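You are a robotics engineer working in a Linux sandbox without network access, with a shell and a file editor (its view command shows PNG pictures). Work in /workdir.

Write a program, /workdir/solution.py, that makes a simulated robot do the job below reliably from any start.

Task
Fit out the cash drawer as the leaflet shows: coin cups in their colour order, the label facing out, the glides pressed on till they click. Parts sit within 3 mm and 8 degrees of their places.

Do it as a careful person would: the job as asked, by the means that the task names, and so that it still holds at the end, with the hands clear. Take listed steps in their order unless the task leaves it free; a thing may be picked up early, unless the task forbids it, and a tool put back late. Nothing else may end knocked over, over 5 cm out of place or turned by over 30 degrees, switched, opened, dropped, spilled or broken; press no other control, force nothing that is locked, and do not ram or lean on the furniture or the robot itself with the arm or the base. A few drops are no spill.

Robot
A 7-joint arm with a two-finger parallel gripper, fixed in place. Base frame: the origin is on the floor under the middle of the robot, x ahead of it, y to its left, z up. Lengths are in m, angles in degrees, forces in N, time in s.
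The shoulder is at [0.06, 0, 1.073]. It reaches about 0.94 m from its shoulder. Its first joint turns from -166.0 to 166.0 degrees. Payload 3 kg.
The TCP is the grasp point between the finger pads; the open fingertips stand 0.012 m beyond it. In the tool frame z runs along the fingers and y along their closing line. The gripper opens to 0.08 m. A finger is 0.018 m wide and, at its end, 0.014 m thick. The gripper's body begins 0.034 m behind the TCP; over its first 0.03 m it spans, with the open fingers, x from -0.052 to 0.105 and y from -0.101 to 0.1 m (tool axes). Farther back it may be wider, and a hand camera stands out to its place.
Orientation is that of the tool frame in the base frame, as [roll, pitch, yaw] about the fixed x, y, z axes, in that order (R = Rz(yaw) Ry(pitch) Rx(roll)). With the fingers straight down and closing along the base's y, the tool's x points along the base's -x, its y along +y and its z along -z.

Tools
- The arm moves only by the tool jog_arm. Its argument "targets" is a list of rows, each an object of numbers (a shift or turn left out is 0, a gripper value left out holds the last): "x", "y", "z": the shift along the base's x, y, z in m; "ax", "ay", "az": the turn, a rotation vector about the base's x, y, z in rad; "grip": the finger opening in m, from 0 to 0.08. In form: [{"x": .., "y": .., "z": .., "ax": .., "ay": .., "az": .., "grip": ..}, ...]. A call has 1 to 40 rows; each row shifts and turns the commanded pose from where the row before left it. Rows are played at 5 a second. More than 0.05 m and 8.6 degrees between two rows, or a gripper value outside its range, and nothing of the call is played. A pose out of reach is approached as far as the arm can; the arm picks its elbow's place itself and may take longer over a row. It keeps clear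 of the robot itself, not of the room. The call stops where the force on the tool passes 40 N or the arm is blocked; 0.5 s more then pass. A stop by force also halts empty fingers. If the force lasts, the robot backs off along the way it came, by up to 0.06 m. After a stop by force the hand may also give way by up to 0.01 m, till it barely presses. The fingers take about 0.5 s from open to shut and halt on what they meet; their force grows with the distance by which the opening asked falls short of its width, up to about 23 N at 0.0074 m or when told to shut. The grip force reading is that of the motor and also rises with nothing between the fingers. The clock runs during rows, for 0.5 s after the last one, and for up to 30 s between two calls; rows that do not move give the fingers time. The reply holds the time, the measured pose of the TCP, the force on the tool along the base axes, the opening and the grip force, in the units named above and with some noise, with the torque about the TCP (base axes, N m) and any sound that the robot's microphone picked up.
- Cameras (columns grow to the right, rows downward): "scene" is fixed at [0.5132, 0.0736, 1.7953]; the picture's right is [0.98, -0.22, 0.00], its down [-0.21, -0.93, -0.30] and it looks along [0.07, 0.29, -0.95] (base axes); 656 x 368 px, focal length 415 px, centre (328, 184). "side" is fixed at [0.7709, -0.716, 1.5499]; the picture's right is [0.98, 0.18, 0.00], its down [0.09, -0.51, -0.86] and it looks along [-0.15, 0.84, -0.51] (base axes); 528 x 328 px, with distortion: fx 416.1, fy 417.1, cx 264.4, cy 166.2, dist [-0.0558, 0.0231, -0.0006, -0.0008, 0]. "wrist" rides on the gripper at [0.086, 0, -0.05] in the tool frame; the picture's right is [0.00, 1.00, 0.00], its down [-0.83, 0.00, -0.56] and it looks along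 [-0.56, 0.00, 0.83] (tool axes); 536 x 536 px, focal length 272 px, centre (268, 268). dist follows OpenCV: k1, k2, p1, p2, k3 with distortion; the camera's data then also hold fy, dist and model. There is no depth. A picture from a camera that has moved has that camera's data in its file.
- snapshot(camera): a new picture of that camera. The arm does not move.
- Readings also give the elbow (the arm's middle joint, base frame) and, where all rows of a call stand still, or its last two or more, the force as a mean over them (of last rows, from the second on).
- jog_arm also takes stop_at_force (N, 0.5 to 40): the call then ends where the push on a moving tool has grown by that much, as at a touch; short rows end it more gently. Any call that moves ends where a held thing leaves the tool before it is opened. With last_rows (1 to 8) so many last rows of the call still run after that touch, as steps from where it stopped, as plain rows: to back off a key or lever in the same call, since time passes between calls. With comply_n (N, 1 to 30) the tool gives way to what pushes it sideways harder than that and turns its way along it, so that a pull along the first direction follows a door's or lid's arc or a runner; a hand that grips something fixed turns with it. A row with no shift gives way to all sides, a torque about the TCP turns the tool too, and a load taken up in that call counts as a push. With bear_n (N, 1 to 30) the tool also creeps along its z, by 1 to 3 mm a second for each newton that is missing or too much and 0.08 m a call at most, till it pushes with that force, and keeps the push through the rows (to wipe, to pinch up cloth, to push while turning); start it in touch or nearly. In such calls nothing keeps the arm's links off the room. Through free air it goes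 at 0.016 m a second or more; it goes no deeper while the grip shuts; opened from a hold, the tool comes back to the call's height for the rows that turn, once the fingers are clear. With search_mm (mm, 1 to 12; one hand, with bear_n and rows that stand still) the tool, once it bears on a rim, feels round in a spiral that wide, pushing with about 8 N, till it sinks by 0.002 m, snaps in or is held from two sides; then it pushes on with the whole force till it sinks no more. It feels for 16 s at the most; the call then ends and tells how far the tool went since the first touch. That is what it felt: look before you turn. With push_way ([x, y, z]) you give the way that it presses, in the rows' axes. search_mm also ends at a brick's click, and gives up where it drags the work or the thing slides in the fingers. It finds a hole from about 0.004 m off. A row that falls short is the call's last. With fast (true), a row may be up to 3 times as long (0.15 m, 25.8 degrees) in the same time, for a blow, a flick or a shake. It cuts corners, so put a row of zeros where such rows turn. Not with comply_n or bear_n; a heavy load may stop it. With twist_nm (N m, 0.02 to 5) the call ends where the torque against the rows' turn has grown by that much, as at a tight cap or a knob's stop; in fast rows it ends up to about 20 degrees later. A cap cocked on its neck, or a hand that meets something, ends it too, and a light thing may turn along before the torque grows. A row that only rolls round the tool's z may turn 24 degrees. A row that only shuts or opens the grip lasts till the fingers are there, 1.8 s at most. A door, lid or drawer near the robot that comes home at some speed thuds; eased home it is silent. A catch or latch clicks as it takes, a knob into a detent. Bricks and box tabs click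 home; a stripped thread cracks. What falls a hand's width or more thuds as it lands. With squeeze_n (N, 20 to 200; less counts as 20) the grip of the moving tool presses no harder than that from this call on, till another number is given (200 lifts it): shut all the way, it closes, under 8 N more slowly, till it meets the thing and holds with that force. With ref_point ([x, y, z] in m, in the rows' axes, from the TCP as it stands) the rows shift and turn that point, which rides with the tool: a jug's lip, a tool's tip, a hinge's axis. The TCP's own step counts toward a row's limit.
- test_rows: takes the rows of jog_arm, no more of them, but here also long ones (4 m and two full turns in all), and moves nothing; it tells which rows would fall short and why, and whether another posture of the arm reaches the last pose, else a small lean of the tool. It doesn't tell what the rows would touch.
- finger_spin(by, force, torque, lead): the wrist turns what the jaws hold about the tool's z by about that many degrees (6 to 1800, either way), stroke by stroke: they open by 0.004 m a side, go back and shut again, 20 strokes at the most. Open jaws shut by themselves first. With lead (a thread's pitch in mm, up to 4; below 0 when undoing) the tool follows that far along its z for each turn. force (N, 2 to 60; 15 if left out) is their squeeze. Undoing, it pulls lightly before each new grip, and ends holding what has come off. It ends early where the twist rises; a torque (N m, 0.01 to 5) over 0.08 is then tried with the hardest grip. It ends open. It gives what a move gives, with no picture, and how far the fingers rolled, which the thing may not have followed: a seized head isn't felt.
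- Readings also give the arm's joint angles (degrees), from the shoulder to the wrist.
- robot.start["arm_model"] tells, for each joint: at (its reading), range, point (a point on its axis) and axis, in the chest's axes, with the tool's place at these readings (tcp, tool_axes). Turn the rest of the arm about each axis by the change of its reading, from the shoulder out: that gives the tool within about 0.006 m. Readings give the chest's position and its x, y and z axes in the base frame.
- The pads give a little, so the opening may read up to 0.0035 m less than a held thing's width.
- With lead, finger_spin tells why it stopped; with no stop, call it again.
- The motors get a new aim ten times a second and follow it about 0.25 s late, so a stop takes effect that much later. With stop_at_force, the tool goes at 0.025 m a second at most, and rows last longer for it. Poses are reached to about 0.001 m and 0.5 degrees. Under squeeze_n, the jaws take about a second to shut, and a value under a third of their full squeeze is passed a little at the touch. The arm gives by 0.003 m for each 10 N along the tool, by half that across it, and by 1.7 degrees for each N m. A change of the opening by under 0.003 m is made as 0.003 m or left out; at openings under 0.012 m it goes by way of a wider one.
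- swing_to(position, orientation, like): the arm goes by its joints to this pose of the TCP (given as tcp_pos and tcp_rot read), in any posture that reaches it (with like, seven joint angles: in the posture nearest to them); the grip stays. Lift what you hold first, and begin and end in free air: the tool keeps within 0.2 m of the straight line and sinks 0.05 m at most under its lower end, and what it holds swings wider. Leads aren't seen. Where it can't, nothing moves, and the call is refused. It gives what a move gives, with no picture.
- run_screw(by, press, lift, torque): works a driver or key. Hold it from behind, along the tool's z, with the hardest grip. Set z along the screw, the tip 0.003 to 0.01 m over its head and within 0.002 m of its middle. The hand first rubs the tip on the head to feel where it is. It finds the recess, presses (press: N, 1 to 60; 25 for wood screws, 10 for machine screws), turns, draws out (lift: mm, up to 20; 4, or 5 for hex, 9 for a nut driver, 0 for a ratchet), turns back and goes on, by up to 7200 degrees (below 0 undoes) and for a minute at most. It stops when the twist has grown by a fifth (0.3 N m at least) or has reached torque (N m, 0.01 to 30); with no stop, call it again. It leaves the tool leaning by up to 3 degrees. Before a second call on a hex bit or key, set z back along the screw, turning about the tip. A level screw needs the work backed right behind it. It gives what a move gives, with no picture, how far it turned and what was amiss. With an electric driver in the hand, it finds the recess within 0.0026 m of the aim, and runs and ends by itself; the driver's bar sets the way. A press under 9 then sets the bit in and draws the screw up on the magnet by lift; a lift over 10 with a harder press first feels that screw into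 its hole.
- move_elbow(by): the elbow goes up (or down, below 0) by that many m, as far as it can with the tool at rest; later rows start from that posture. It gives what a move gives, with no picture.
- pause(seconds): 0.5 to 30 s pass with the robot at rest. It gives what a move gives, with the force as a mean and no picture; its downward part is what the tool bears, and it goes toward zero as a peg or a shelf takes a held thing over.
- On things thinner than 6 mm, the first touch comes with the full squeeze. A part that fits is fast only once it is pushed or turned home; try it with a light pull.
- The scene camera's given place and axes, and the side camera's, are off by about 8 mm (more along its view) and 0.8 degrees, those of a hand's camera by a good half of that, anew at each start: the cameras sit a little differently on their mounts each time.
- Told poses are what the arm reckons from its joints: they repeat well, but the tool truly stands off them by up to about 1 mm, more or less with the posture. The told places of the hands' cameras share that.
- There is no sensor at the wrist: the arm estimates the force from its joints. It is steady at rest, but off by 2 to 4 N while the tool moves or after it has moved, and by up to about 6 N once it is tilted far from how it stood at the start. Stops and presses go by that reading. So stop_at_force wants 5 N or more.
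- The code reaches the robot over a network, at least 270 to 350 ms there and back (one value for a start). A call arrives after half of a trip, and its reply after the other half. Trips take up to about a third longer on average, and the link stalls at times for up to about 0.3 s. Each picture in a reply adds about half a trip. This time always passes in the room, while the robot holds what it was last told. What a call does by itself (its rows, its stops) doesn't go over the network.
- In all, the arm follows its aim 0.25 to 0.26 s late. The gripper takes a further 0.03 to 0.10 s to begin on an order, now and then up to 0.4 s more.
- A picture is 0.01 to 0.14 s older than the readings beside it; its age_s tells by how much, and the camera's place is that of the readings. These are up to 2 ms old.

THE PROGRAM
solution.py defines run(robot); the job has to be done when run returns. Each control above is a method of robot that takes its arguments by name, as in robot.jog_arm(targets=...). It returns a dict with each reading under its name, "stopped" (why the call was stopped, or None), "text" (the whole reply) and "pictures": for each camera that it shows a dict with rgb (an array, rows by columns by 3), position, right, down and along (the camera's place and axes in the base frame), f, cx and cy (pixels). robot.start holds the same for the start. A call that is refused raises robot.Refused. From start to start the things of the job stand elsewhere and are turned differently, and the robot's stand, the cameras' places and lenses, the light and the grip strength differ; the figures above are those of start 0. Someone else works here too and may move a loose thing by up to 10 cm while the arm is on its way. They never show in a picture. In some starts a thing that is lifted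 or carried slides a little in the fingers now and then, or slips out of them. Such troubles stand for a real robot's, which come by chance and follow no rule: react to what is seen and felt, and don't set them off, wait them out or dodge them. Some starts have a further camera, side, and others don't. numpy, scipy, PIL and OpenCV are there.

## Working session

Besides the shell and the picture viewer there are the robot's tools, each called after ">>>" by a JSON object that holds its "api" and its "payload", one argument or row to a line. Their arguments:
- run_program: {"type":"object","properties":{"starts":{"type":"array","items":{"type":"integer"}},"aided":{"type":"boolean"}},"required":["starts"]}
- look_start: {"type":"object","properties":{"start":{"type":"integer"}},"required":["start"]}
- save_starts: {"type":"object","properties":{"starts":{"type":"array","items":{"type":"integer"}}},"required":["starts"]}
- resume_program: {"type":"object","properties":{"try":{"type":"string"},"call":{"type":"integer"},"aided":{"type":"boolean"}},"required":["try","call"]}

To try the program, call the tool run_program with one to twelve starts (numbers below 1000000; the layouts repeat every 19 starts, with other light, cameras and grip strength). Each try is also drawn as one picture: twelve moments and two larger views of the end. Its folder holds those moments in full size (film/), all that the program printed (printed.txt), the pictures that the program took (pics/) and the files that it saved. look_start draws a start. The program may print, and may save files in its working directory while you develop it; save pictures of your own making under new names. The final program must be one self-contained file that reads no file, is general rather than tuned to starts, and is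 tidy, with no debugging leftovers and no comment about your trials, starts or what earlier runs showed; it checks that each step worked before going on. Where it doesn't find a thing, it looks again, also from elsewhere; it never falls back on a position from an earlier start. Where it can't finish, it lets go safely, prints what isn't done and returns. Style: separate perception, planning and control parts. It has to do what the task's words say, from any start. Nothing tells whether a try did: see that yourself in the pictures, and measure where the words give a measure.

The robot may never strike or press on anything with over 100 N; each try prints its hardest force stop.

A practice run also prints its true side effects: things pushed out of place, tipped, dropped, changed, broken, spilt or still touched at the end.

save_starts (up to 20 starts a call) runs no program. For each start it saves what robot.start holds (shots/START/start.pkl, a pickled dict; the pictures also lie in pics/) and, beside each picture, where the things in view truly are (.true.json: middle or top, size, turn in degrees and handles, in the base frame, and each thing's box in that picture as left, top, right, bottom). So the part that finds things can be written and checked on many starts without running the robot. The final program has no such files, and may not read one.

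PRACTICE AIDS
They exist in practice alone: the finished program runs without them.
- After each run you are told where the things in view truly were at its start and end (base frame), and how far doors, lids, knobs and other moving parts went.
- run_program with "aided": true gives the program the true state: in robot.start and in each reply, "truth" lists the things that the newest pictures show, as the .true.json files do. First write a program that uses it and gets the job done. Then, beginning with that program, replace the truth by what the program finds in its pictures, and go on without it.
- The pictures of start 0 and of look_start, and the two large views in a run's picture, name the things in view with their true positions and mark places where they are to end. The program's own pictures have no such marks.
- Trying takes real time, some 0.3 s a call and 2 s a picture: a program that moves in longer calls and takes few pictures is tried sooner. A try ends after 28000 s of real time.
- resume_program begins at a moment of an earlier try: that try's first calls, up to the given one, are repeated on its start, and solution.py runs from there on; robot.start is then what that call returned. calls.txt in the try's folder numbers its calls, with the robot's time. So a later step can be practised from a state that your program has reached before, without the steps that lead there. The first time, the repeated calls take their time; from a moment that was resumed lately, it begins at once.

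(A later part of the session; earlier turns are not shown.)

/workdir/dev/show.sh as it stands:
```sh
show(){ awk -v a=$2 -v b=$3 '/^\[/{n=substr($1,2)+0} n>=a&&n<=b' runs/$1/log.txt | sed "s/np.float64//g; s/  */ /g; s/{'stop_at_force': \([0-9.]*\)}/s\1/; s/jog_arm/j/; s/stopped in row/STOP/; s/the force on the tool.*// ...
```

>>> {"api": "run_program", "payload": {
  "starts": [66,67,68,69,70,71],
  "aided": true
}}

```text
start 66: the program ran to its end; ended at 968 s after 486 calls; force stops 0; side effects: none; picture: runs/031_start66/film.png
truly, at the start (base frame, m): long divider middle [0.306, 0.62, 0.767], turned 45.0 degrees; cross divider middle [0.39, 0.534, 0.767], turned 45.0 degrees; cross divider middle [0.361, 0.562, 0.767], turned 45.0 degrees; cross divider middle [0.333, 0.59, 0.767], turned 45.0 degrees; yellow coin cup middle [0.732, 0.24, 0.775], turned -45.0 degrees; note weight middle [0.663, 0.082, 0.77], turned -35.0 degrees; red coin cup middle [0.613, 0.144, 0.775], turned 38.0 degrees; note weight middle [0.754, 0.13, 0.77], turned 35.0 degrees; green coin cup middle [0.771, 0.292, 0.775], turned -42.0 degrees; note weight middle [0.804, 0.179, 0.77], turned 46.0 degrees; blue coin cup middle [0.68, 0.188, 0.775], turned -45.0 degrees; note weight middle [0.847, 0.227, 0.77], turned -105.0 degrees; drawer lock middle [0.516, 0.205, 0.767], turned -45.0 degrees; drawer pull middle [0.437, 0.28, 0.759], turned -45.0 degrees; cash label middle [0.363, 0.363, 0.764], turned -45.0 degrees; drawer glide middle [0.31, 0.675, 0.764], turned -82.0 degrees
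truly, at the end (base frame, m): long divider middle [0.545, 0.39, 0.768], turned -45.0 degrees; cross divider middle [0.528, 0.474, 0.768], turned 45.0 degrees; cross divider middle [0.578, 0.423, 0.768], turned 45.0 degrees; cross divider middle [0.629, 0.372, 0.768], turned 45.0 degrees; yellow coin cup middle [0.45, 0.447, 0.769], turned -45.0 degrees; note weight middle [0.538, 0.536, 0.764], turned -45.0 degrees; red coin cup middle [0.501, 0.396, 0.769], turned 135.0 degrees; note weight middle [0.589, 0.485, 0.764], turned -45.0 degrees; green coin cup middle [0.551, 0.346, 0.769], turned -45.0 degrees; note weight middle [0.64, 0.434, 0.764], turned -45.0 degrees; blue coin cup middle [0.603, 0.294, 0.769], turned -45.0 degrees; note weight middle [0.691, 0.383, 0.764], turned -46.0 degrees; drawer lock middle [0.562, 0.278, 0.785], turned -45.0 degrees; drawer pull middle [0.478, 0.322, 0.772], turned -45.0 degrees; cash label middle [0.426, 0.4, 0.778], turned -45.0 degrees; drawer glide middle [0.414, 0.478, 0.799], turned -93.0 degrees
The drawer is fitted out.

start 67: the program ran to its end; ended at 1025 s after 518 calls; force stops 0; side effects: none; picture: runs/031_start67/film.png
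truly, at the start (base frame, m): long divider middle [0.2, 0.585, 0.767], turned 45.0 degrees; cross divider middle [0.284, 0.499, 0.767], turned 45.0 degrees; cross divider middle [0.255, 0.527, 0.767], turned 45.0 degrees; cross divider middle [0.227, 0.555, 0.767], turned 45.0 degrees; yellow coin cup middle [0.619, 0.197, 0.775], turned -39.0 degrees; note weight middle [0.604, 0.029, 0.77], turned 52.0 degrees; red coin cup middle [0.514, 0.086, 0.775], turned -161.0 degrees; note weight middle [0.631, 0.076, 0.77], turned 50.0 degrees; green coin cup middle [0.677, 0.256, 0.775], turned -45.0 degrees; note weight middle [0.706, 0.154, 0.77], turned 44.0 degrees; blue coin cup middle [0.559, 0.152, 0.775], turned -49.0 degrees; note weight middle [0.75, 0.19, 0.77], turned 44.0 degrees; drawer lock middle [0.41, 0.17, 0.767], turned -45.0 degrees; drawer pull middle [0.331, 0.245, 0.759], turned -45.0 degrees; cash label middle [0.257, 0.327, 0.764], turned -45.0 degrees; drawer glide middle [0.131, 0.453, 0.764], turned 46.0 degrees
truly, at the end (base frame, m): long divider middle [0.439, 0.355, 0.768], turned -45.0 degrees; cross divider middle [0.421, 0.439, 0.768], turned 45.0 degrees; cross divider middle [0.472, 0.388, 0.768], turned 45.0 degrees; cross divider middle [0.523, 0.337, 0.768], turned 45.0 degrees; yellow coin cup middle [0.343, 0.412, 0.769], turned -45.0 degrees; note weight middle [0.432, 0.5, 0.764], turned -45.0 degrees; red coin cup middle [0.395, 0.361, 0.769], turned -45.0 degrees; note weight middle [0.483, 0.449, 0.764], turned -45.0 degrees; green coin cup middle [0.445, 0.31, 0.769], turned -45.0 degrees; note weight middle [0.534, 0.399, 0.764], turned -45.0 degrees; blue coin cup middle [0.497, 0.259, 0.769], turned -45.0 degrees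; note weight middle [0.585, 0.348, 0.764], turned -45.0 degrees; drawer lock middle [0.456, 0.244, 0.785], turned -45.0 degrees; drawer pull middle [0.372, 0.286, 0.772], turned -45.0 degrees; cash label middle [0.32, 0.366, 0.778], turned -45.0 degrees; drawer glide middle [0.419, 0.554, 0.799], turned 17.0 degrees
The drawer is fitted out.

start 68: the program ran to its end; ended at 978 s after 470 calls; force stops 0; side effects: none; picture: runs/031_start68/film.png
truly, at the start (base frame, m): long divider middle [0.235, 0.62, 0.767], turned 45.0 degrees; cross divider middle [0.319, 0.534, 0.767], turned 45.0 degrees; cross divider middle [0.291, 0.562, 0.767], turned 45.0 degrees; cross divider middle [0.262, 0.59, 0.767], turned 45.0 degrees; yellow coin cup middle [0.668, 0.239, 0.775], turned -41.0 degrees; note weight middle [0.626, 0.064, 0.77], turned 176.0 degrees; red coin cup middle [0.518, 0.136, 0.775], turned 99.0 degrees; note weight middle [0.705, 0.118, 0.77], turned 34.0 degrees; green coin cup middle [0.713, 0.291, 0.775], turned -45.0 degrees; note weight middle [0.744, 0.186, 0.77], turned 49.0 degrees; blue coin cup middle [0.593, 0.189, 0.775], turned -42.0 degrees; note weight middle [0.78, 0.225, 0.77], turned 42.0 degrees; drawer lock middle [0.446, 0.205, 0.767], turned -45.0 degrees; drawer pull middle [0.366, 0.28, 0.759], turned -45.0 degrees; cash label middle [0.292, 0.363, 0.764], turned -45.0 degrees; drawer glide middle [0.186, 0.475, 0.764], turned -109.0 degrees
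truly, at the end (base frame, m): long divider middle [0.475, 0.39, 0.768], turned -45.0 degrees; cross divider middle [0.457, 0.474, 0.768], turned 45.0 degrees; cross divider middle [0.508, 0.423, 0.768], turned 45.0 degrees; cross divider middle [0.559, 0.372, 0.768], turned 45.0 degrees; yellow coin cup middle [0.379, 0.448, 0.769], turned -45.0 degrees; note weight middle [0.468, 0.536, 0.764], turned -45.0 degrees; red coin cup middle [0.431, 0.397, 0.769], turned 135.0 degrees; note weight middle [0.519, 0.485, 0.764], turned -46.0 degrees; green coin cup middle [0.482, 0.346, 0.769], turned -45.0 degrees; note weight middle [0.57, 0.434, 0.764], turned -46.0 degrees; blue coin cup middle [0.532, 0.295, 0.769], turned -45.0 degrees; note weight middle [0.621, 0.383, 0.764], turned -46.0 degrees; drawer lock middle [0.491, 0.279, 0.785], turned -45.0 degrees; drawer pull middle [0.408, 0.322, 0.772], turned -45.0 degrees; cash label middle [0.356, 0.4, 0.778], turned -45.0 degrees; drawer glide middle [0.455, 0.589, 0.799], turned -129.0 degrees
The drawer is fitted out.

start 69: the program ran to its end; ended at 972 s after 466 calls; force stops 0; side effects: none; picture: runs/031_start69/film.png
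truly, at the start (base frame, m): long divider middle [0.271, 0.655, 0.767], turned 45.0 degrees; cross divider middle [0.354, 0.569, 0.767], turned 45.0 degrees; cross divider middle [0.326, 0.598, 0.767], turned 45.0 degrees; cross divider middle [0.298, 0.626, 0.767], turned 45.0 degrees; yellow coin cup middle [0.703, 0.275, 0.775], turned -40.0 degrees; note weight middle [0.668, 0.094, 0.77], turned 134.0 degrees; red coin cup middle [0.611, 0.162, 0.775], turned -30.0 degrees; note weight middle [0.725, 0.166, 0.77], turned 45.0 degrees; green coin cup middle [0.745, 0.325, 0.775], turned -46.0 degrees; note weight middle [0.772, 0.209, 0.77], turned 52.0 degrees; blue coin cup middle [0.652, 0.223, 0.775], turned -51.0 degrees; note weight middle [0.822, 0.264, 0.77], turned 45.0 degrees; drawer lock middle [0.481, 0.241, 0.767], turned -45.0 degrees; drawer pull middle [0.401, 0.316, 0.759], turned -45.0 degrees; cash label middle [0.327, 0.398, 0.764], turned -45.0 degrees; drawer glide middle [0.279, 0.699, 0.764], turned 61.0 degrees
truly, at the end (base frame, m): long divider middle [0.51, 0.425, 0.768], turned -45.0 degrees; cross divider middle [0.492, 0.51, 0.768], turned 45.0 degrees; cross divider middle [0.543, 0.459, 0.768], turned 45.0 degrees; cross divider middle [0.595, 0.408, 0.768], turned 45.0 degrees; yellow coin cup middle [0.414, 0.482, 0.769], turned -45.0 degrees; note weight middle [0.503, 0.571, 0.764], turned -45.0 degrees; red coin cup middle [0.466, 0.432, 0.769], turned -45.0 degrees; note weight middle [0.554, 0.521, 0.764], turned -45.0 degrees; green coin cup middle [0.517, 0.381, 0.769], turned -45.0 degrees; note weight middle [0.605, 0.47, 0.764], turned -45.0 degrees; blue coin cup middle [0.567, 0.33, 0.769], turned -45.0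 degrees; note weight middle [0.655, 0.418, 0.764], turned -45.0 degrees; drawer lock middle [0.527, 0.315, 0.785], turned -45.0 degrees; drawer pull middle [0.443, 0.357, 0.772], turned -45.0 degrees; cash label middle [0.391, 0.436, 0.778], turned -45.0 degrees; drawer glide middle [0.379, 0.513, 0.799], turned 41.0 degrees
The drawer is fitted out.

start 70: the program ran to its end; ended at 994 s after 481 calls; force stops 0; side effects: none; picture: runs/031_start70/film.png
truly, at the start (base frame, m): long divider middle [0.2, 0.655, 0.767], turned 45.0 degrees; cross divider middle [0.284, 0.569, 0.767], turned 45.0 degrees; cross divider middle [0.255, 0.598, 0.767], turned 45.0 degrees; cross divider middle [0.227, 0.626, 0.767], turned 45.0 degrees; yellow coin cup middle [0.616, 0.282, 0.775], turned -91.0 degrees; note weight middle [0.564, 0.118, 0.77], turned -9.0 degrees; red coin cup middle [0.518, 0.182, 0.775], turned 50.0 degrees; note weight middle [0.64, 0.149, 0.77], turned 40.0 degrees; green coin cup middle [0.677, 0.327, 0.775], turned -45.0 degrees; note weight middle [0.694, 0.222, 0.77], turned 38.0 degrees; blue coin cup middle [0.574, 0.223, 0.775], turned -45.0 degrees; note weight middle [0.757, 0.232, 0.77], turned -135.0 degrees; drawer lock middle [0.41, 0.241, 0.767], turned -45.0 degrees; drawer pull middle [0.331, 0.316, 0.759], turned -45.0 degrees; cash label middle [0.257, 0.398, 0.764], turned -45.0 degrees; drawer glide middle [0.16, 0.491, 0.764], turned 32.0 degrees
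truly, at the end (base frame, m): long divider middle [0.439, 0.425, 0.768], turned 135.0 degrees; cross divider middle [0.421, 0.51, 0.768], turned 45.0 degrees; cross divider middle [0.472, 0.459, 0.768], turned 45.0 degrees; cross divider middle [0.523, 0.408, 0.768], turned 45.0 degrees; yellow coin cup middle [0.344, 0.482, 0.769], turned -45.0 degrees; note weight middle [0.432, 0.571, 0.764], turned -46.0 degrees; red coin cup middle [0.395, 0.432, 0.769], turned 135.0 degrees; note weight middle [0.483, 0.521, 0.764], turned -45.0 degrees; green coin cup middle [0.446, 0.381, 0.769], turned -45.0 degrees; note weight middle [0.533, 0.469, 0.764], turned -45.0 degrees; blue coin cup middle [0.497, 0.331, 0.769], turned -45.0 degrees; note weight middle [0.584, 0.418, 0.764], turned -45.0 degrees; drawer lock middle [0.456, 0.314, 0.785], turned -45.0 degrees; drawer pull middle [0.372, 0.357, 0.772], turned -45.0 degrees; cash label middle [0.32, 0.435, 0.778], turned -45.0 degrees; drawer glide middle [0.419, 0.624, 0.799], turned 19.0 degrees
The drawer is fitted out.

start 71: the program ran to its end; ended at 984 s after 472 calls; force stops 0; side effects: none; picture: runs/031_start71/film.png
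truly, at the start (base frame, m): long divider middle [0.235, 0.549, 0.767], turned 45.0 degrees; cross divider middle [0.319, 0.463, 0.767], turned 45.0 degrees; cross divider middle [0.291, 0.491, 0.767], turned 45.0 degrees; cross divider middle [0.262, 0.52, 0.767], turned 45.0 degrees; yellow coin cup middle [0.648, 0.175, 0.775], turned -44.0 degrees; note weight middle [0.63, -0.007, 0.77], turned 46.0 degrees; red coin cup middle [0.545, 0.059, 0.775], turned -77.0 degrees; note weight middle [0.666, 0.04, 0.77], turned -141.0 degrees; green coin cup middle [0.704, 0.21, 0.775], turned -47.0 degrees; note weight middle [0.72, 0.088, 0.77], turned 55.0 degrees; blue coin cup middle [0.599, 0.12, 0.775], turned -48.0 degrees; note weight middle [0.796, 0.134, 0.77], turned 15.0 degrees; drawer lock middle [0.446, 0.135, 0.767], turned -45.0 degrees; drawer pull middle [0.366, 0.21, 0.759], turned -45.0 degrees; cash label middle [0.292, 0.292, 0.764], turned -45.0 degrees; drawer glide middle [0.203, 0.561, 0.764], turned -56.0 degrees
truly, at the end (base frame, m): long divider middle [0.475, 0.319, 0.768], turned -45.0 degrees; cross divider middle [0.457, 0.404, 0.768], turned 45.0 degrees; cross divider middle [0.508, 0.353, 0.768], turned 45.0 degrees; cross divider middle [0.559, 0.302, 0.768], turned 45.0 degrees; yellow coin cup middle [0.38, 0.376, 0.769], turned -45.0 degrees; note weight middle [0.468, 0.465, 0.764], turned -45.0 degrees; red coin cup middle [0.43, 0.325, 0.769], turned -45.0 degrees; note weight middle [0.519, 0.414, 0.764], turned -45.0 degrees; green coin cup middle [0.482, 0.275, 0.769], turned -45.0 degrees; note weight middle [0.57, 0.363, 0.764], turned -45.0 degrees; blue coin cup middle [0.532, 0.224, 0.769], turned -45.0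 degrees; note weight middle [0.62, 0.312, 0.764], turned -45.0 degrees; drawer lock middle [0.491, 0.208, 0.785], turned -45.0 degrees; drawer pull middle [0.408, 0.251, 0.772], turned -45.0 degrees; cash label middle [0.355, 0.33, 0.778], turned -45.0 degrees; drawer glide middle [0.344, 0.407, 0.799], turned -75.0 degrees
The drawer is fitted out.
```

```bash
cd /workdir; python dev/sm.py 031; cat src/47_fallen.py src/50_bench.py
```

```text
031_start66 calls 486 t 939 snaps 4 presses 11 [0.01,0.58] The drawer is fitted out.
031_start67 calls 518 t 1003 snaps 4 presses 11 [-0.37,0.21] The drawer is fitted out.
      313:slide lock brass -3.14  est-true [-0.67  0.6  -0.1 ] tilt 0
      405:feel pull
      406:pull 7 touches
031_start68 calls 470 t 954 snaps 4 presses 11 [-1.6,-0.91] The drawer is fitted out.
      245:slide coin cup red -18.18  est-true [ 0.33 -1.51 -0.21] tilt 0
031_start69 calls 466 t 949 snaps 4 presses 11 [-0.39,0.44] The drawer is fitted out.
031_start70 calls 481 t 967 snaps 4 presses 11 [-0.51,-0.02] The drawer is fitted out.
      249:coin cup yellow 3 touches
031_start71 calls 472 t 962 snaps 4 presses 11 [-0.5,0.3] The drawer is fitted out.
# ----------------------------------------------------------------------------
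# Perception: parts that have fallen, and may lie any way up
# ----------------------------------------------------------------------------

def backdrop(grey):
    """The picture without the bright spots that are no longer than a glide."""
    ends = (22.5 + circle(22, 0)[:, :2]).astype(int)
    lines = [cv2.line(np.zeros((45, 45), np.uint8), a, b, 1) for a, b in zip(ends, ends[12:])]
    return np.max([cv2.morphologyEx(grey, cv2.MORPH_OPEN, line) for line in lines], 0)


def paint_map(picture, paint, white, known):
    """From -1 to 1: how surely each pixel has a colour; 0 where one of the known things may lend it."""
    smooth = cv2.GaussianBlur(picture.rgb.astype(np.float32), (0, 0), 0.7) / white
    share = np.mean([painted(smooth, paint, strictness) for strictness in (1.0, 1.1, 1.2)], 0)
    if paint == "white":
        share *= smooth.min(2) > 1.1 * backdrop(smooth.min(2))
    share = cv2.morphologyEx(share.astype(np.float32), cv2.MORPH_OPEN, np.ones((4, 4)))
    rows, columns = np.nonzero(share)
    rays, lent = picture.rays(np.c_[columns, rows]), np.zeros(len(rows), bool)
    for shape, T in known:
        lent |= shape.hides(apply(inverse(T), picture.eye + 1000 * rays), apply(inverse(T), picture.eye), 2.0)
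    share[rows[lent], columns[lent]] = 0.5
    if paint == "brass":
        share[(share < 0.5) & painted(smooth, "black")] = 0.5
    return 2 * share - 1


def traces(pictures, maps, frame, region, others):
    """Points of a region at which all pictures that could show the colour do, and two at least; the clearest first."""
    points = apply(frame, grid(np.arange(*region[:2], 3), np.arange(*region[2:], 3), np.arange(4, 76, 3)))
    hits = np.array([map_coordinates(m, p.project(points).T[::-1], order=0) for p, m in zip(pictures, maps)])
    points, hits = points[(hits > 0).sum(0) > 1], hits[:, (hits > 0).sum(0) > 1]
    hits *= [picture.shows(points, others) for picture in pictures]
    points, found = points[((hits > 0).sum(0) > 1) & (hits > -0.5).all(0)], []
    while len(points):
        crowd = cKDTree(points).query_ball_point(points, 12, return_length=True)
        if crowd.max() < 10:
            break
        found.append(points[np.linalg.norm(points - points[crowd.argmax()], axis=1) < 25].mean(0))
        points = points[np.linalg.norm(points - found[-1], axis=1) > 35]
    return found


def attitudes(kind):
    """Turns about a kind's middle, spread evenly over all the ways that it can lie."""
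    return [upright(0, 0, 0, yaw) @ pose(turn=(0, tip, 0)) @ upright(0, 0, 0, spin) @ pose(-kind.middle)
            for tip in range(0, 181, 18 if kind.period else 90)
            for yaw in np.linspace(0, 360, max(1, round(20 * math.sin(math.radians(tip)))), endpoint=False)
            for spin in range(0, kind.period or 1, 18)]


def lay_on_colour(pictures, maps, kind, seed, others):
    """Poses near the seed in which a kind's main body covers the most of its colour and the least else, the best first."""
    half, shifts = 70, grid(*[span(15, 2.5)] * 3)
    views, found = [], []
    for picture, values in zip(pictures, maps):
        centre = picture.project(seed).round()
        pixels = centre + grid(span(half, 1), span(half, 1))
        rays = unit(picture.rays(pixels))
        shown = picture.shows(picture.eye + rays * (np.linalg.norm(seed - picture.eye) - 6), others)
        patch = map_coordinates(values, pixels.T[::-1], order=0)
        patch = np.where(shown, patch, np.maximum(patch, 0)).reshape(2 * half + 1, -1).T.astype(np.float32)
        views.append((picture, centre, patch, np.clip(picture.project(seed + shifts) - centre, -25, 25).round().astype(int) + 25))
    for turn in attitudes(kind):
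        body, cover = apply(shifted(turn, seed), kind.shape.corners[0]), 0
        for picture, centre, patch, steps_aside in views:
            stencil = np.zeros((2 * half - 49, 2 * half - 49), np.float32)
            cv2.fillConvexPoly(stencil, cv2.convexHull((picture.project(body) - centre + half - 25).round().astype(np.int32)), 1)
            cover = cover + cv2.matchTemplate(patch, stencil, cv2.TM_CCORR)[steps_aside[:, 1], steps_aside[:, 0]]
        found.append((cover.max(), shifted(turn, seed + shifts[cover.argmax()])))
    return [T for _, T in sorted(found, key=lambda item: -item[0])]


def find_lying(pictures, maps, kind, seed, others):
    """The pose and the fit of a part that lies anyhow near the seed."""
    jitter = np.random.default_rng(0).normal(size=(250, 6)) * np.repeat([1.3, 6.0], 3)
    jitter = np.array([about(kind.middle, six) for six in jitter])

    def shaken(T):
        scores = sum(Sighting(picture, kind.shape, T, others).scores(T @ jitter, 1.6) for picture in pictures)
        return scores.max(), T @ jitter[scores.argmax()]

    def refined(T, lean):
        return settle(pictures, kind.shape, T, (3, 3, 3, lean, lean, 8), others, (6, 6, 4, 4, 2.5, 2), kind.middle)

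    guesses = sorted(map(shaken, lay_on_colour(pictures, maps, kind, seed, others)[:200]), key=lambda item: -item[0])
    T, fit = max((refined(T, 8) for _, T in guesses[:24]), key=lambda found: found[1].merit)
    if kind is GLIDE and bore_is_on_top(pictures, T, others):
        return T @ about(kind.middle, (0, 0, 0, 180, 0, 0)), fit
    standing = refined(levelled(T, kind.middle), 0)
    return standing if tilt_of(T) < 30 and standing[1].support > fit.support - 0.06 else (T, fit)
# ----------------------------------------------------------------------------
# Perception: the parts on the bench and in the hand
# ----------------------------------------------------------------------------

@dataclasses.dataclass(eq=False)
class Part:
    kind: Kind
    pose: np.ndarray
    colour: str = None
    handled: bool = False
    fitted: bool = False
    home: np.ndarray = None    # where it can be put back

    @property
    def fallen(self):
        return tilt_of(self.pose) > 3 + 3 * self.kind.sag

    @property
    def stance(self):
        """The pose that a grip on it refers to."""
        return self.pose if self.fallen else levelled(self.pose, self.kind.grip)


class Bench:
    """What is known of the drawer, the parts and the hand camera."""

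    def __init__(self, picture):
        self.lens = inverse(picture.tool) @ picture.told
        self.mount, self.white = np.eye(4), np.ones(3)
        self.drawer = None
        self.parts = []
        self.misses = []
        self.blocked = []
        self.mirages = []
        self.upset = set()

    def things(self, but=None):
        return [(DRAWER, self.drawer), (LEAFLET, self.drawer)] + [(p.kind.shape, p.pose) for p in self.parts if p is not but]

    def spare(self, kind, colour=None):
        return [p for p in self.parts if p.kind is kind and not p.fitted and colour in (None, p.colour)]

    def missing(self, kind):
        return len(kind.places) - sum(p.kind is kind for p in self.parts)

    def in_drawer(self, part):
        return (abs(apply(inverse(self.drawer), part.pose[:3, 3])[:2]) < (165, 135)).all()

    def doubt(self, part):
        """Forgets a part, and notes that it gave trouble where it seemed to be."""
        if part.handled:
            self.upset.add(part.kind)
        self.misses.append(part)
        self.parts.remove(part)

    def troubles(self, part):
        return sum(p.kind is part.kind and p.fallen == part.fallen and np.linalg.norm((p.pose - part.pose)[:3, 3]) < 8
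                   for p in self.misses)

    def balance(self, picture):
        """Takes the drawer's grey as white."""
        grey = np.median(surface_colours([picture], self.drawer, grid(span(60, 10), [-111], [RIM])), 0)
        self.white = grey / grey.mean()

    def search(self, kind, pictures, region):
        """Adds the standing parts of a kind that are in a region of the drawer's frame and not known yet."""
        yaws = np.arange(0, 180 if kind.is_plate else kind.period or 1, 1.0 if kind.is_long else 4.0)
        prior = (3, 3, 3, kind.sag / 3, 0, 4 * bool(kind.period))
        apart, others, found = (200, 10) if kind.is_long else (14, 14), self.things(), []
        for evidence, T in sweep(pictures, kind.shape, self.drawer, region, kind.levels, yaws, 2.0, 1.3,
                                 self.missing(kind) + 4, others, apart):
            if evidence < (0.09 if kind.paints else 0.11) * len(pictures):
                break
            starts = [T @ about(kind.grip, (*aside, kind.sag, 0, 0)) for aside in (0 * X, *circle(3, 0, 4))]
            T, fit = max((settle(pictures, kind.shape, start, prior, others, pivot=kind.grip) for start in starts),
                         key=lambda settled: settled[1].merit)
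            part = Part(kind, self.squared(kind, T, pictures))
            if self.troubles(part) < 3:
                found.append((fit.support + 0.3 * evidence - 0.05 * self.troubles(part), part, fit))
        for _, part, fit in sorted(found, key=lambda candidate: -candidate[0]):
            if self.missing(kind) and self.believable(part, pictures, fit):
                self.parts.append(part)

    def forget_moved(self, pictures):
        """Forgets the loose parts that the pictures should show and don't."""
        for part in [p for p in self.parts if not p.fitted and p.kind.is_loose]:
            others = self.things(part)
            if all(picture.shows(apply(part.pose, part.kind.corners), others).mean() > 0.7 for picture in pictures):
                _, fit = settle(pictures, part.kind.shape, part.pose, (1, 1, 0.5, 0, 0, 1), others)
                if not self.believable(part, pictures, fit, part):
                    self.parts.remove(part)

    def paint_maps(self, pictures, paint):
        alike = {"brass": ("brass", "yellow"), "white": ("white", None)}.get(paint, ("brass", paint))
        known = [(LEAFLET, self.drawer)] + [(p.kind.shape, p.pose) for p in self.parts if p.colour in alike]
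        return [paint_map(picture, paint, self.white, known) for picture in pictures]

    def traces(self, kind, pictures, region):
        """(colour, point) wherever a region shows a colour that a missing part of the kind has; new ones first."""
        def letdowns(trace):
            return sum(other is kind and np.linalg.norm(point - trace[1]) < 20 for other, point in self.mirages)

        paints = [paint for paint in kind.paints if kind is not CUP or all(p.colour != paint for p in self.parts)]
        found = [(paint, point) for paint in paints
                 for point in traces(pictures, self.paint_maps(pictures, paint), self.drawer, region, self.things())]
        return [trace for trace in sorted(found, key=letdowns) if letdowns(trace) < 3][:4]

    def identify(self, kind, pictures, paint, trace):
        """Adds the part of a kind that lies at a trace; tells whether there is one."""
        maps, (x, y, _) = self.paint_maps(pictures, paint), apply(inverse(self.drawer), trace)
        seeds = traces(pictures, maps, self.drawer, (x - 50, x + 50, y - 50, y + 50), self.things())
        for seed in sorted(seeds, key=lambda point: np.linalg.norm(point - trace))[:1]:
            T, fit = find_lying(pictures, maps, kind, seed, self.things())
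            part = Part(kind, T, paint)
            if not part.fallen:
                part.pose = self.grounded(kind, T)
            clear = fit.support > 0.75 and fit.count > 75 or kind is WEIGHT and fit.support > 0.67 and fit.count > 280
            if clear and self.rests(part) and self.believable(part, pictures, fit):
                self.parts.append(part)
                return True
        self.mirages.append((kind, trace))
        return False

    def rests(self, part):
        """Whether a part has something under it."""
        points = apply(part.pose, part.kind.samples)
        return points[:, 2].min() < self.drawer[2, 3] + max(LOOSE) + 4 or any(
            shape.distance(apply(inverse(T), points - 2 * Z)) < 2 for shape, T in self.things() if shape is not LEAFLET)

    def grounded(self, kind, T):
        """Stands a part on a known level if it is near one."""
        rise = min((self.drawer[2, 3] + level - T[2, 3] for level in kind.levels), key=abs)
        return shifted(T, rise * Z) if abs(rise) < 2.5 and not kind.sag else T

    def squared(self, kind, T, pictures):
        """Tells a part's front from its back, and finds a divider's ends."""
        T, about_face = self.grounded(kind, T), upright(0, 0, 0, 180)
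        if kind.is_plate and abs(wrap(yaw_of(T) - yaw_of(self.drawer @ kind.places[0]))) > 90:
            T = T @ about_face
        if kind is LABEL and print_on(pictures, T @ about_face) > max(0.06, 2 * print_on(pictures, T)):
            T = T @ about_face
        if kind is LOCK:
            T = self.barrel_first(pictures, T, self.things())
        if kind.is_long:
            poses = np.array([T @ pose(along * X) for along in span(30, 0.5)])
            T = poses[sum(Sighting(p, kind.shape, T, self.things()).scores(poses, 0.8) for p in pictures).argmax()]
        return T

    def barrel_first(self, pictures, T, others):
        """A lock's pose, turned about if its barrel shows on the other side."""
        turned = T @ upright(0, 0, 0, 180)
        as_thought, behind = (barrel_tint(pictures, way, others, self.white) for way in (T, turned))
        return turned if behind < as_thought - 0.08 else T

    def believable(self, part, pictures, fit, known=None):
        """Whether a fit shows a part of that kind where nothing else is; notes its colour."""
        kind, others = part.kind, self.things(known)
        middle = apply(part.pose, [kind.middle])
        if fit.support < (0.68 if kind is GLIDE and kind in self.upset else 0.55) or fit.count < 20:
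            return False
        if any(shape.distance(apply(inverse(T), middle)) < 3 for shape, T in others[known is not None:]):
            return False
        if kind is GLIDE and (bore_is_on_top(pictures, part.pose, others) or not all(
                outshines_ground(picture, middle[0]) for picture in pictures if picture.shows(middle, others)[0])):
            return False
        colour = paint_of(pictures, kind, part.pose, others, self.white) if kind.paints else None
        if known and fit.support > 0.75:
            colour = colour or known.colour
        if kind.paints and (colour is None or part.colour not in (None, colour)):
            return False
        part.colour = colour
        return True

    def refit(self, part, picture):
        """Measures a part again from near; tells whether it is still there."""
        kind, others = part.kind, self.things(part)
        loose = kind.is_loose
        prior = (*[2.0 if loose else 0.7] * 2, 0.4, kind.sag / 3, 0, (2.0 if loose else 0.5) * bool(kind.period))
        guesses = [part.pose]
        if loose:
            yaws = span(24, 3) if kind.period else [0]
            guesses += [T for _, T in sweep([picture], kind.shape, part.pose, (-24, 24, -24, 24), [0], yaws, 1.5, 2.0, 2, others)]
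        T, fit = max((settle([picture], kind.shape, T, prior, others, (6, 4, 2.5, 2), kind.grip) for T in guesses),
                     key=lambda found: found[1].merit)
        if not self.believable(dataclasses.replace(part, pose=T), [picture], fit, part):
            return False
        if kind.is_plate:
            poses = np.array([T @ pose(along * X) for along in span(5, 0.1)])
            scores = Sighting(picture, plate_ends(*kind.size[::2]), T, others).scores(poses, 0.8)
            T = poses[scores.argmax()]
        part.pose = self.barrel_first([picture], T, others) if kind is LOCK else T
        return True

    def in_hand(self, part, picture, held):
        """The part's pose in the tool frame, from what it was before; it may have slid down and turned since."""
        kind = part.kind
        marks = plate_corners(*kind.size[::2]) if kind.is_plate else kind.shape
        turns = span(30, 1.5) if kind is WEIGHT else np.zeros(1)
        overlap = FINGERTIP - apply(held, kind.size[2] * Z)[2]
        most = 0.0
        for slide in np.arange(-1, max(overlap, 1), 0.5):
            T = shifted(picture.tool @ held, -slide * Z)
            poses = np.array([T @ upright(0, 0, 0, turn) for turn in turns])
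            scores = Sighting(picture, marks, T).scores(poses, 1.0) + 0.04 * (slide <= 1) + 0.04 * (abs(turns) < 2)
            if scores.max() > most:
                most, guess = scores.max(), inverse(picture.tool) @ poses[scores.argmax()] if slide > 1.5 else held

        def placement(x):
            return [picture.tool @ offset(x) @ guess]

        prior = (0.1, 0.15, 0.1) if kind.is_plate else (0.6, 0.15, 1.0)
        fit = fit_edges([(picture, kind.shape, ())], placement, (*prior, *kind.sway), reaches=(6, 4, 2.5, 2))
        return offset(fit.x) @ guess if fit.support > 0.4 else held

    def drawer_in(self, picture):
        """The drawer's pose as this very picture shows it, which cancels the arm's and the camera's errors."""
        T, fit = sight_drawer(picture, self.drawer, VIEW_ERROR, self.things()[2:])
        if fit.support < 0.7 and self.track_drawer(picture, fit.support + 0.2):
            T, fit = sight_drawer(picture, self.drawer, VIEW_ERROR, self.things()[2:])
        return T if fit.support > 0.4 else self.drawer

    def track_drawer(self, picture, least):
        """Tells whether the drawer has been pushed aside, and if so, follows it with what stands in it."""
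        others = self.things()[2:]
        for _, T in sweep([picture], DRAWER, self.drawer, (-20, 20, -20, 20), [0], span(6, 1), 2, 2.0, 3, others):
            T, fit = settle([picture], DRAWER, T, (3, 3, 0, 0, 0, 1), others)
            if fit.support > max(least, 0.6) and fit.count > 100:
                for part in filter(self.in_drawer, self.parts):
                    part.pose = T @ inverse(self.drawer) @ part.pose
                self.drawer = T
                return True
        return False
```

View /workdir/runs/031_start66/film.png

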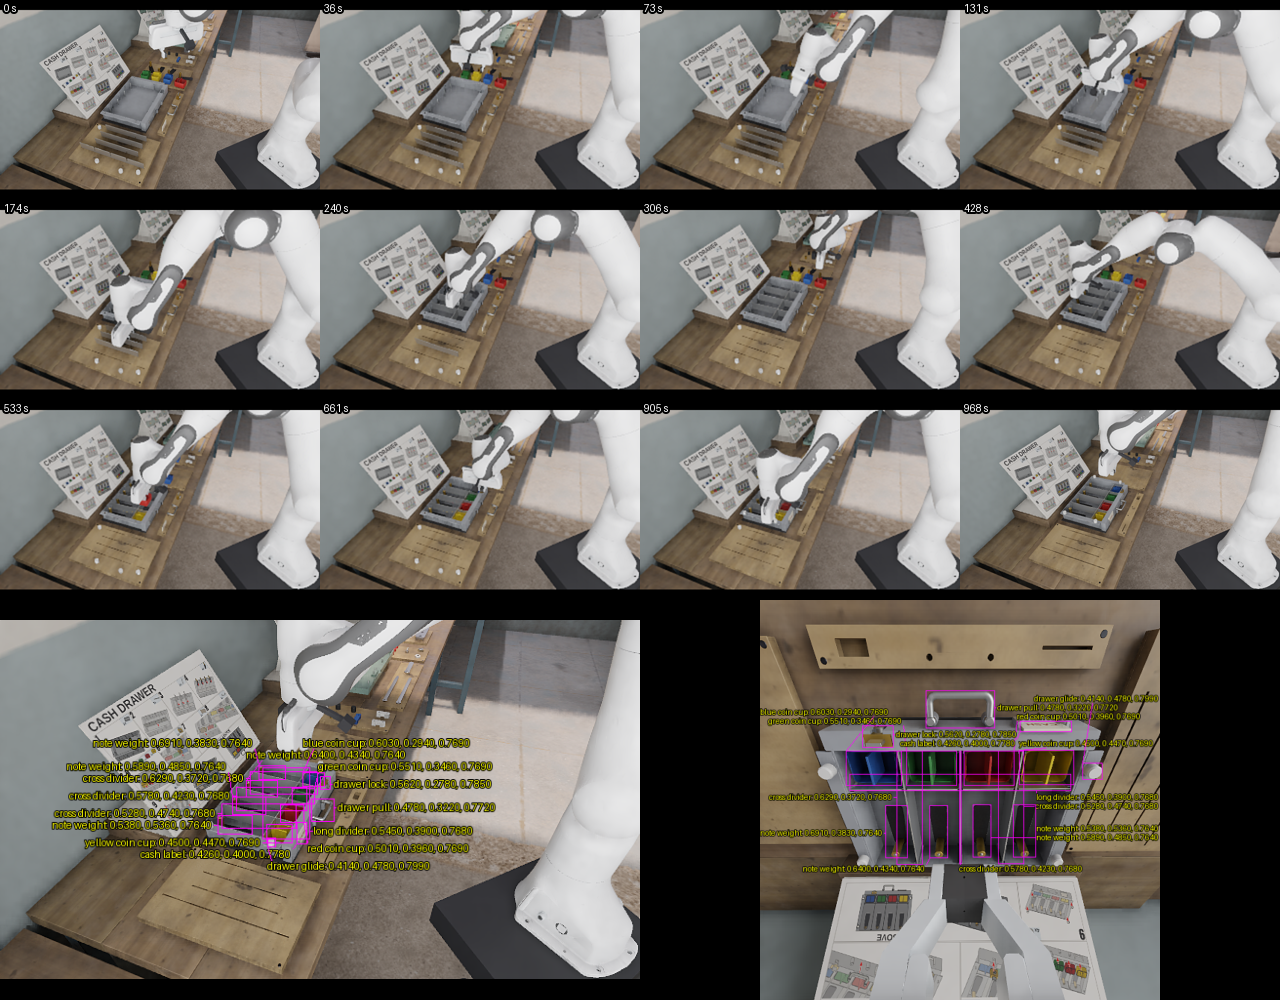

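```bash
cd /workdir; source dev/show.sh; grep -E "calib|PRESSED|drawer_in|INSERTED" runs/031_start68/log.txt | sed 's/  */ /g' | cut -c1-130 | tail -52; echo; W=150 show 031_start67 376 412
```

```text
 PRESSED cross divider 10 [-1.59 0.5 ]
 drawer_in [ 0.24 -0.09 -0.14] [ 0.02 0. -0.01] 0.84 344
 INSERTED cross divider [ 0.54 -0.1 0.01 0.1 -0.1 -0.25]
 PRESSED cross divider 10 [-1.6 0.94]
 drawer_in [-0.27 -0.23 -0.27] [ 0.07 -0.03 -0.02] 0.94 364
 INSERTED cross divider [ 0.14 -0.35 0.07 -0. -0.1 -0.05]
 PRESSED cross divider 10 [-1.49 0.94]
 drawer_in [ 0.38 0.41 -0.39] [ 0.02 -0.08 -0.03] 0.98 226
 INSERTED note weight [ 0.33 1.24 -0.09 -0.14 0.1 0.12]
 drawer_in [ 0.52 0.23 -0.35] [-0.02 -0.1 -0.09] 0.97 226
 drawer_in [ 0.24 0.04 -0.08] [-0.01 -0. 0. ] 0.99 199
 INSERTED note weight [ 0.69 0.72 0.25 0.26 -0.28 -0.21]
 drawer_in [ 0.15 -0.1 -0.03] [-0.01 0.01 -0.01] 0.97 200
 drawer_in [-0.49 0.2 -0.58] [-0.01 0.02 0. ] 0.86 187
 INSERTED note weight [-0.09 1.02 -0.12 -0.16 -0.02 -0.09]
 drawer_in [ 0.05 -0.24 -0.06] [-0. 0. -0.] 0.92 189
 drawer_in [-0.09 -0.54 0.1 ] [-0.03 0.01 -0.02] 1.0 191
 INSERTED note weight [-0.01 0.04 -0.29 0.02 -0.05 -0.08]
 drawer_in [-0.61 -1.17 0.51] [-0.06 0.03 0. ] 1.0 205
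 drawer_in [ 0.23 0.23 -0.18] [-0.01 -0.01 0.03] 0.93 365
 INSERTED coin cup [-0.12 0.92 0.29 0.31 -0.12 -0.11]
 drawer_in [ 0.68 0.27 -0.2 ] [-0.02 -0.06 0.02] 0.94 409
 drawer_in [ 0.32 0.18 -0.11] [-0.02 0.03 0.02] 0.96 568
 INSERTED coin cup [-0.22 -1.18 0.24 -0.01 0.18 -0.18]
 drawer_in [ 0.11 0.06 -0.04] [-0.02 0.01 0.02] 0.88 563
 drawer_in [ 0.07 0.1 -0.49] [-0.02 0.04 0.03] 0.95 557
 INSERTED coin cup [0.19 0.84 0.18 0.02 0.06 0.12]
 drawer_in [ 0.21 -0. -0.08] [-0.02 0.03 -0. ] 0.9 496
 drawer_in [-0.03 -0.13 -0.13] [-0. 0.03 -0.02] 0.98 346
 INSERTED coin cup [-0.04 1.21 0.18 0.25 -0.04 -0.08]
 drawer_in [ 0.08 0.08 -0.18] [-0.03 0.04 0.01] 0.98 400
 drawer_in [ 0.11 0.13 -0.45] [-0.02 -0.01 0.03] 0.88 197
 INSERTED lock [-0.24 0.19 0.21 -0.18 0.15 0.23]
 PRESSED lock 20 [-1.51 0.75]
 drawer_in [ 0.39 0.02 -0.14] [-0.07 0.05 -0.04] 0.94 247
 INSERTED label [ 0.11 0.05 13.45 -0.25 0.1 0.15]
 PRESSED label 15 [-0.97 0.78]
 drawer_in [ 0.82 0.42 -0.18] [-0.02 0.04 -0.01] 0.96 616
 INSERTED pull [ 1. -0.09 0.77 -0.19 0.04 0.21]
 PRESSED pull 20 [-1.2 1.25]
 drawer_in [ 0.85 1.2 -0.61] [ 0.04 -0.04 -0.02] 1.0 178
 INSERTED glide [0.56 1.49 1.09 0. 0.03 0.05]
 PRESSED glide 20 [-1.4 0.34]
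 drawer_in [ 0.23 -0.38 0.17] [-0.02 0. 0.02] 0.98 165
 INSERTED glide [ 0.04 0.29 0.89 0.08 -0.29 -0.05]
 PRESSED glide 20 [-1.3 0.7]
 drawer_in [ 0.96 0.4 -0.35] [ 0.02 -0.03 -0.04] 0.92 256
 INSERTED glide [ 1.24 0.44 1.17 0.08 -0.05 -0.05]
 PRESSED glide 20 [-0.91 0.44]
 drawer_in [ 0.17 0.2 -0.48] [-0.01 -0.01 -0.01] 0.97 203
 INSERTED glide [-0.34 0.75 1.1 -0.18 -0.17 -0.05]
 PRESSED glide 20 [-1.1 0.63]

[376] j 3 s8.0 [ 0.86 -145.22 74.74] F [-1.7, -0.1, 0.4] op 0.0699 
[377] j 5 s8.0 [ 1.07 -145.15 69.44] F [-2.0, -1.7, 1.7] op 0.0699 
[378] j 18 s8.0 [ 1.21 -145.43 63.94] F [-0.9, -1.6, 0.6] op 0.0699 STOP 6: 
[379] j 5 [ 1.35 -145.15 76.34] F [0.4, -0.3, -0.7] op 0.0699 
[380] j 3 s8.0 [ -0.77 -145.15 73.74] F [-1.2, -0.8, 1.2] op 0.0699 
[381] j 5 s8.0 [ -0.56 -145.36 69.64] F [-1.3, -2.0, 1.2] op 0.0699 
[382] j 19 s8.0 [ -0.77 -145.15 64.14] F [-1.0, -0.4, 3.7] op 0.0699 STOP 7: 
[383] j 5 [ -0.7 -144.93 75.54] F [-1.0, 0.4, -1.4] op 0.0699 
[384] j 2 s8.0 [ 0.86 -145.08 74.24] F [0.6, -0.4, -0.5] op 0.0699 
[385] j 5 s8.0 [ 0.57 -144.94 69.44] F [-0.1, -1.4, 2.1] op 0.0699 
[386] j 3 s8.0 [ -0.42 -144.79 69.14] F [-2.1, -1.7, 1.1] op 0.0699 
[387] j 3 s8.0 [ 0.08 -144.86 69.44] F [-1.2, -4.2, 2.6] op 0.0699 
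[388] j 3 s8.0 [ 0.15 -144.79 69.64] F [-0.1, -1.8, 1.5] op 0.0699 
[389] j 19 s8.0 [ 0.29 -144.65 64.24] F [-2.4, -0.4, 1.1] op 0.0699 STOP 6: 
[390] j 4 [ 0.08 -144.58 76.24] F [-0.1, -1.1, -2.3] op 0.0699 
[391] j 3 s8.0 [ 0.29 -144.51 74.64] F [-0.5, -2.2, -1.3] op 0.0699 
[392] j 5 s8.0 [ 0.71 -145.36 68.34] F [-1.1, -0.2, 2.4] op 0.0699 
[393] j 3 s8.0 [ 0.22 -146. 69.14] F [-0.7, -0.4, 0.4] op 0.0699 
[394] j 18 s8.0 [ 0.29 -146.21 63.74] F [-1.1, -0.1, 2.8] op 0.0699 STOP 5: 
[395] j 5 [ 0.71 -145.93 76.84] F [-0.5, -1.2, -2.3] op 0.0699 
[396] j 2 [ -0.06 -145.15 97.94] F [0.2, 0.4, -0.5] op 0.0699 
[398] pic 53 t=797.8
 in_hand [-0.26 0.21 0.37 0.34 0.39 0.02] [((0.87), 113)] est-true [-0.98 -0.93 -0.61] tilt 3
 drawer_in [0.2 0.07 0.12] [-0.04 0.07 0.03] 1.0 618
[399] j 5 s8.0 [ 0.29 -145.36 77.94] F [0.6, 0.0, 1.0] op 0.0699 
[400] j 5 s8.0 [ 0.43 -145.64 72.74] F [-0.5, -0.3, 1.1] op 0.0699 
[401] j 3 s8.0 [ 1.07 -144.73 73.34] F [-0.6, -1.4, 0.9] op 0.0699 
[402] j 3 s8.0 [ 0.15 -145.5 72.64] F [-0.1, -0.3, 2.0] op 0.0699 
[403] j 3 s8.0 [ 0.36 -145.15 72.64] F [-1.0, -1.5, 0.6] op 0.0699 
[404] j 21 s8.0 [ 0.43 -144.94 64.44] F [0.9, -0.9, 0.8] op 0.0699 STOP 8: 
[405] j 5 {'bear_n': 10, 'search_mm': 3.0, 'push_way': [0, 0, -1]} [ 1.06 -147.41 44.24] F [-0.6, 0.6, 2.7] op 0.0699 the tool went since the first to
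[406] j 2 s8.0 [ 1.06 -147.41 44.24] F [-2.2, -0.5, 7.7] op 0.0699 
 INSERTED pull [ 0.48 -1.94 0.6 0.68 0.25 0.84]
[407] j 1 [ 0.99 -147.2 42.24] F [-1.1, 0.0, 2.2] op 0.08 
[408] j 5 [ 0.92 -147.27 82.24] F [-0.4, -0.8, -2.4] op 0.08 
[409] j 1 [ 0.92 -147.13 82.24] F [-0.2, -0.7, -2.3] op 0.05 
[410] j 2 [ 0.46 -134.47 82.24] F [-0.2, -1.7, -0.8] op 0.05 
[411] j 5 s8.0 [ -0.11 -134.19 72.34] F [-0.4, -2.9, 3.0] op 0.05 
[412] j 24 s20 [ -0.32 -133.55 59.04] F [0.8, -0.3, 4.8] op 0.05 STOP 18: 
```

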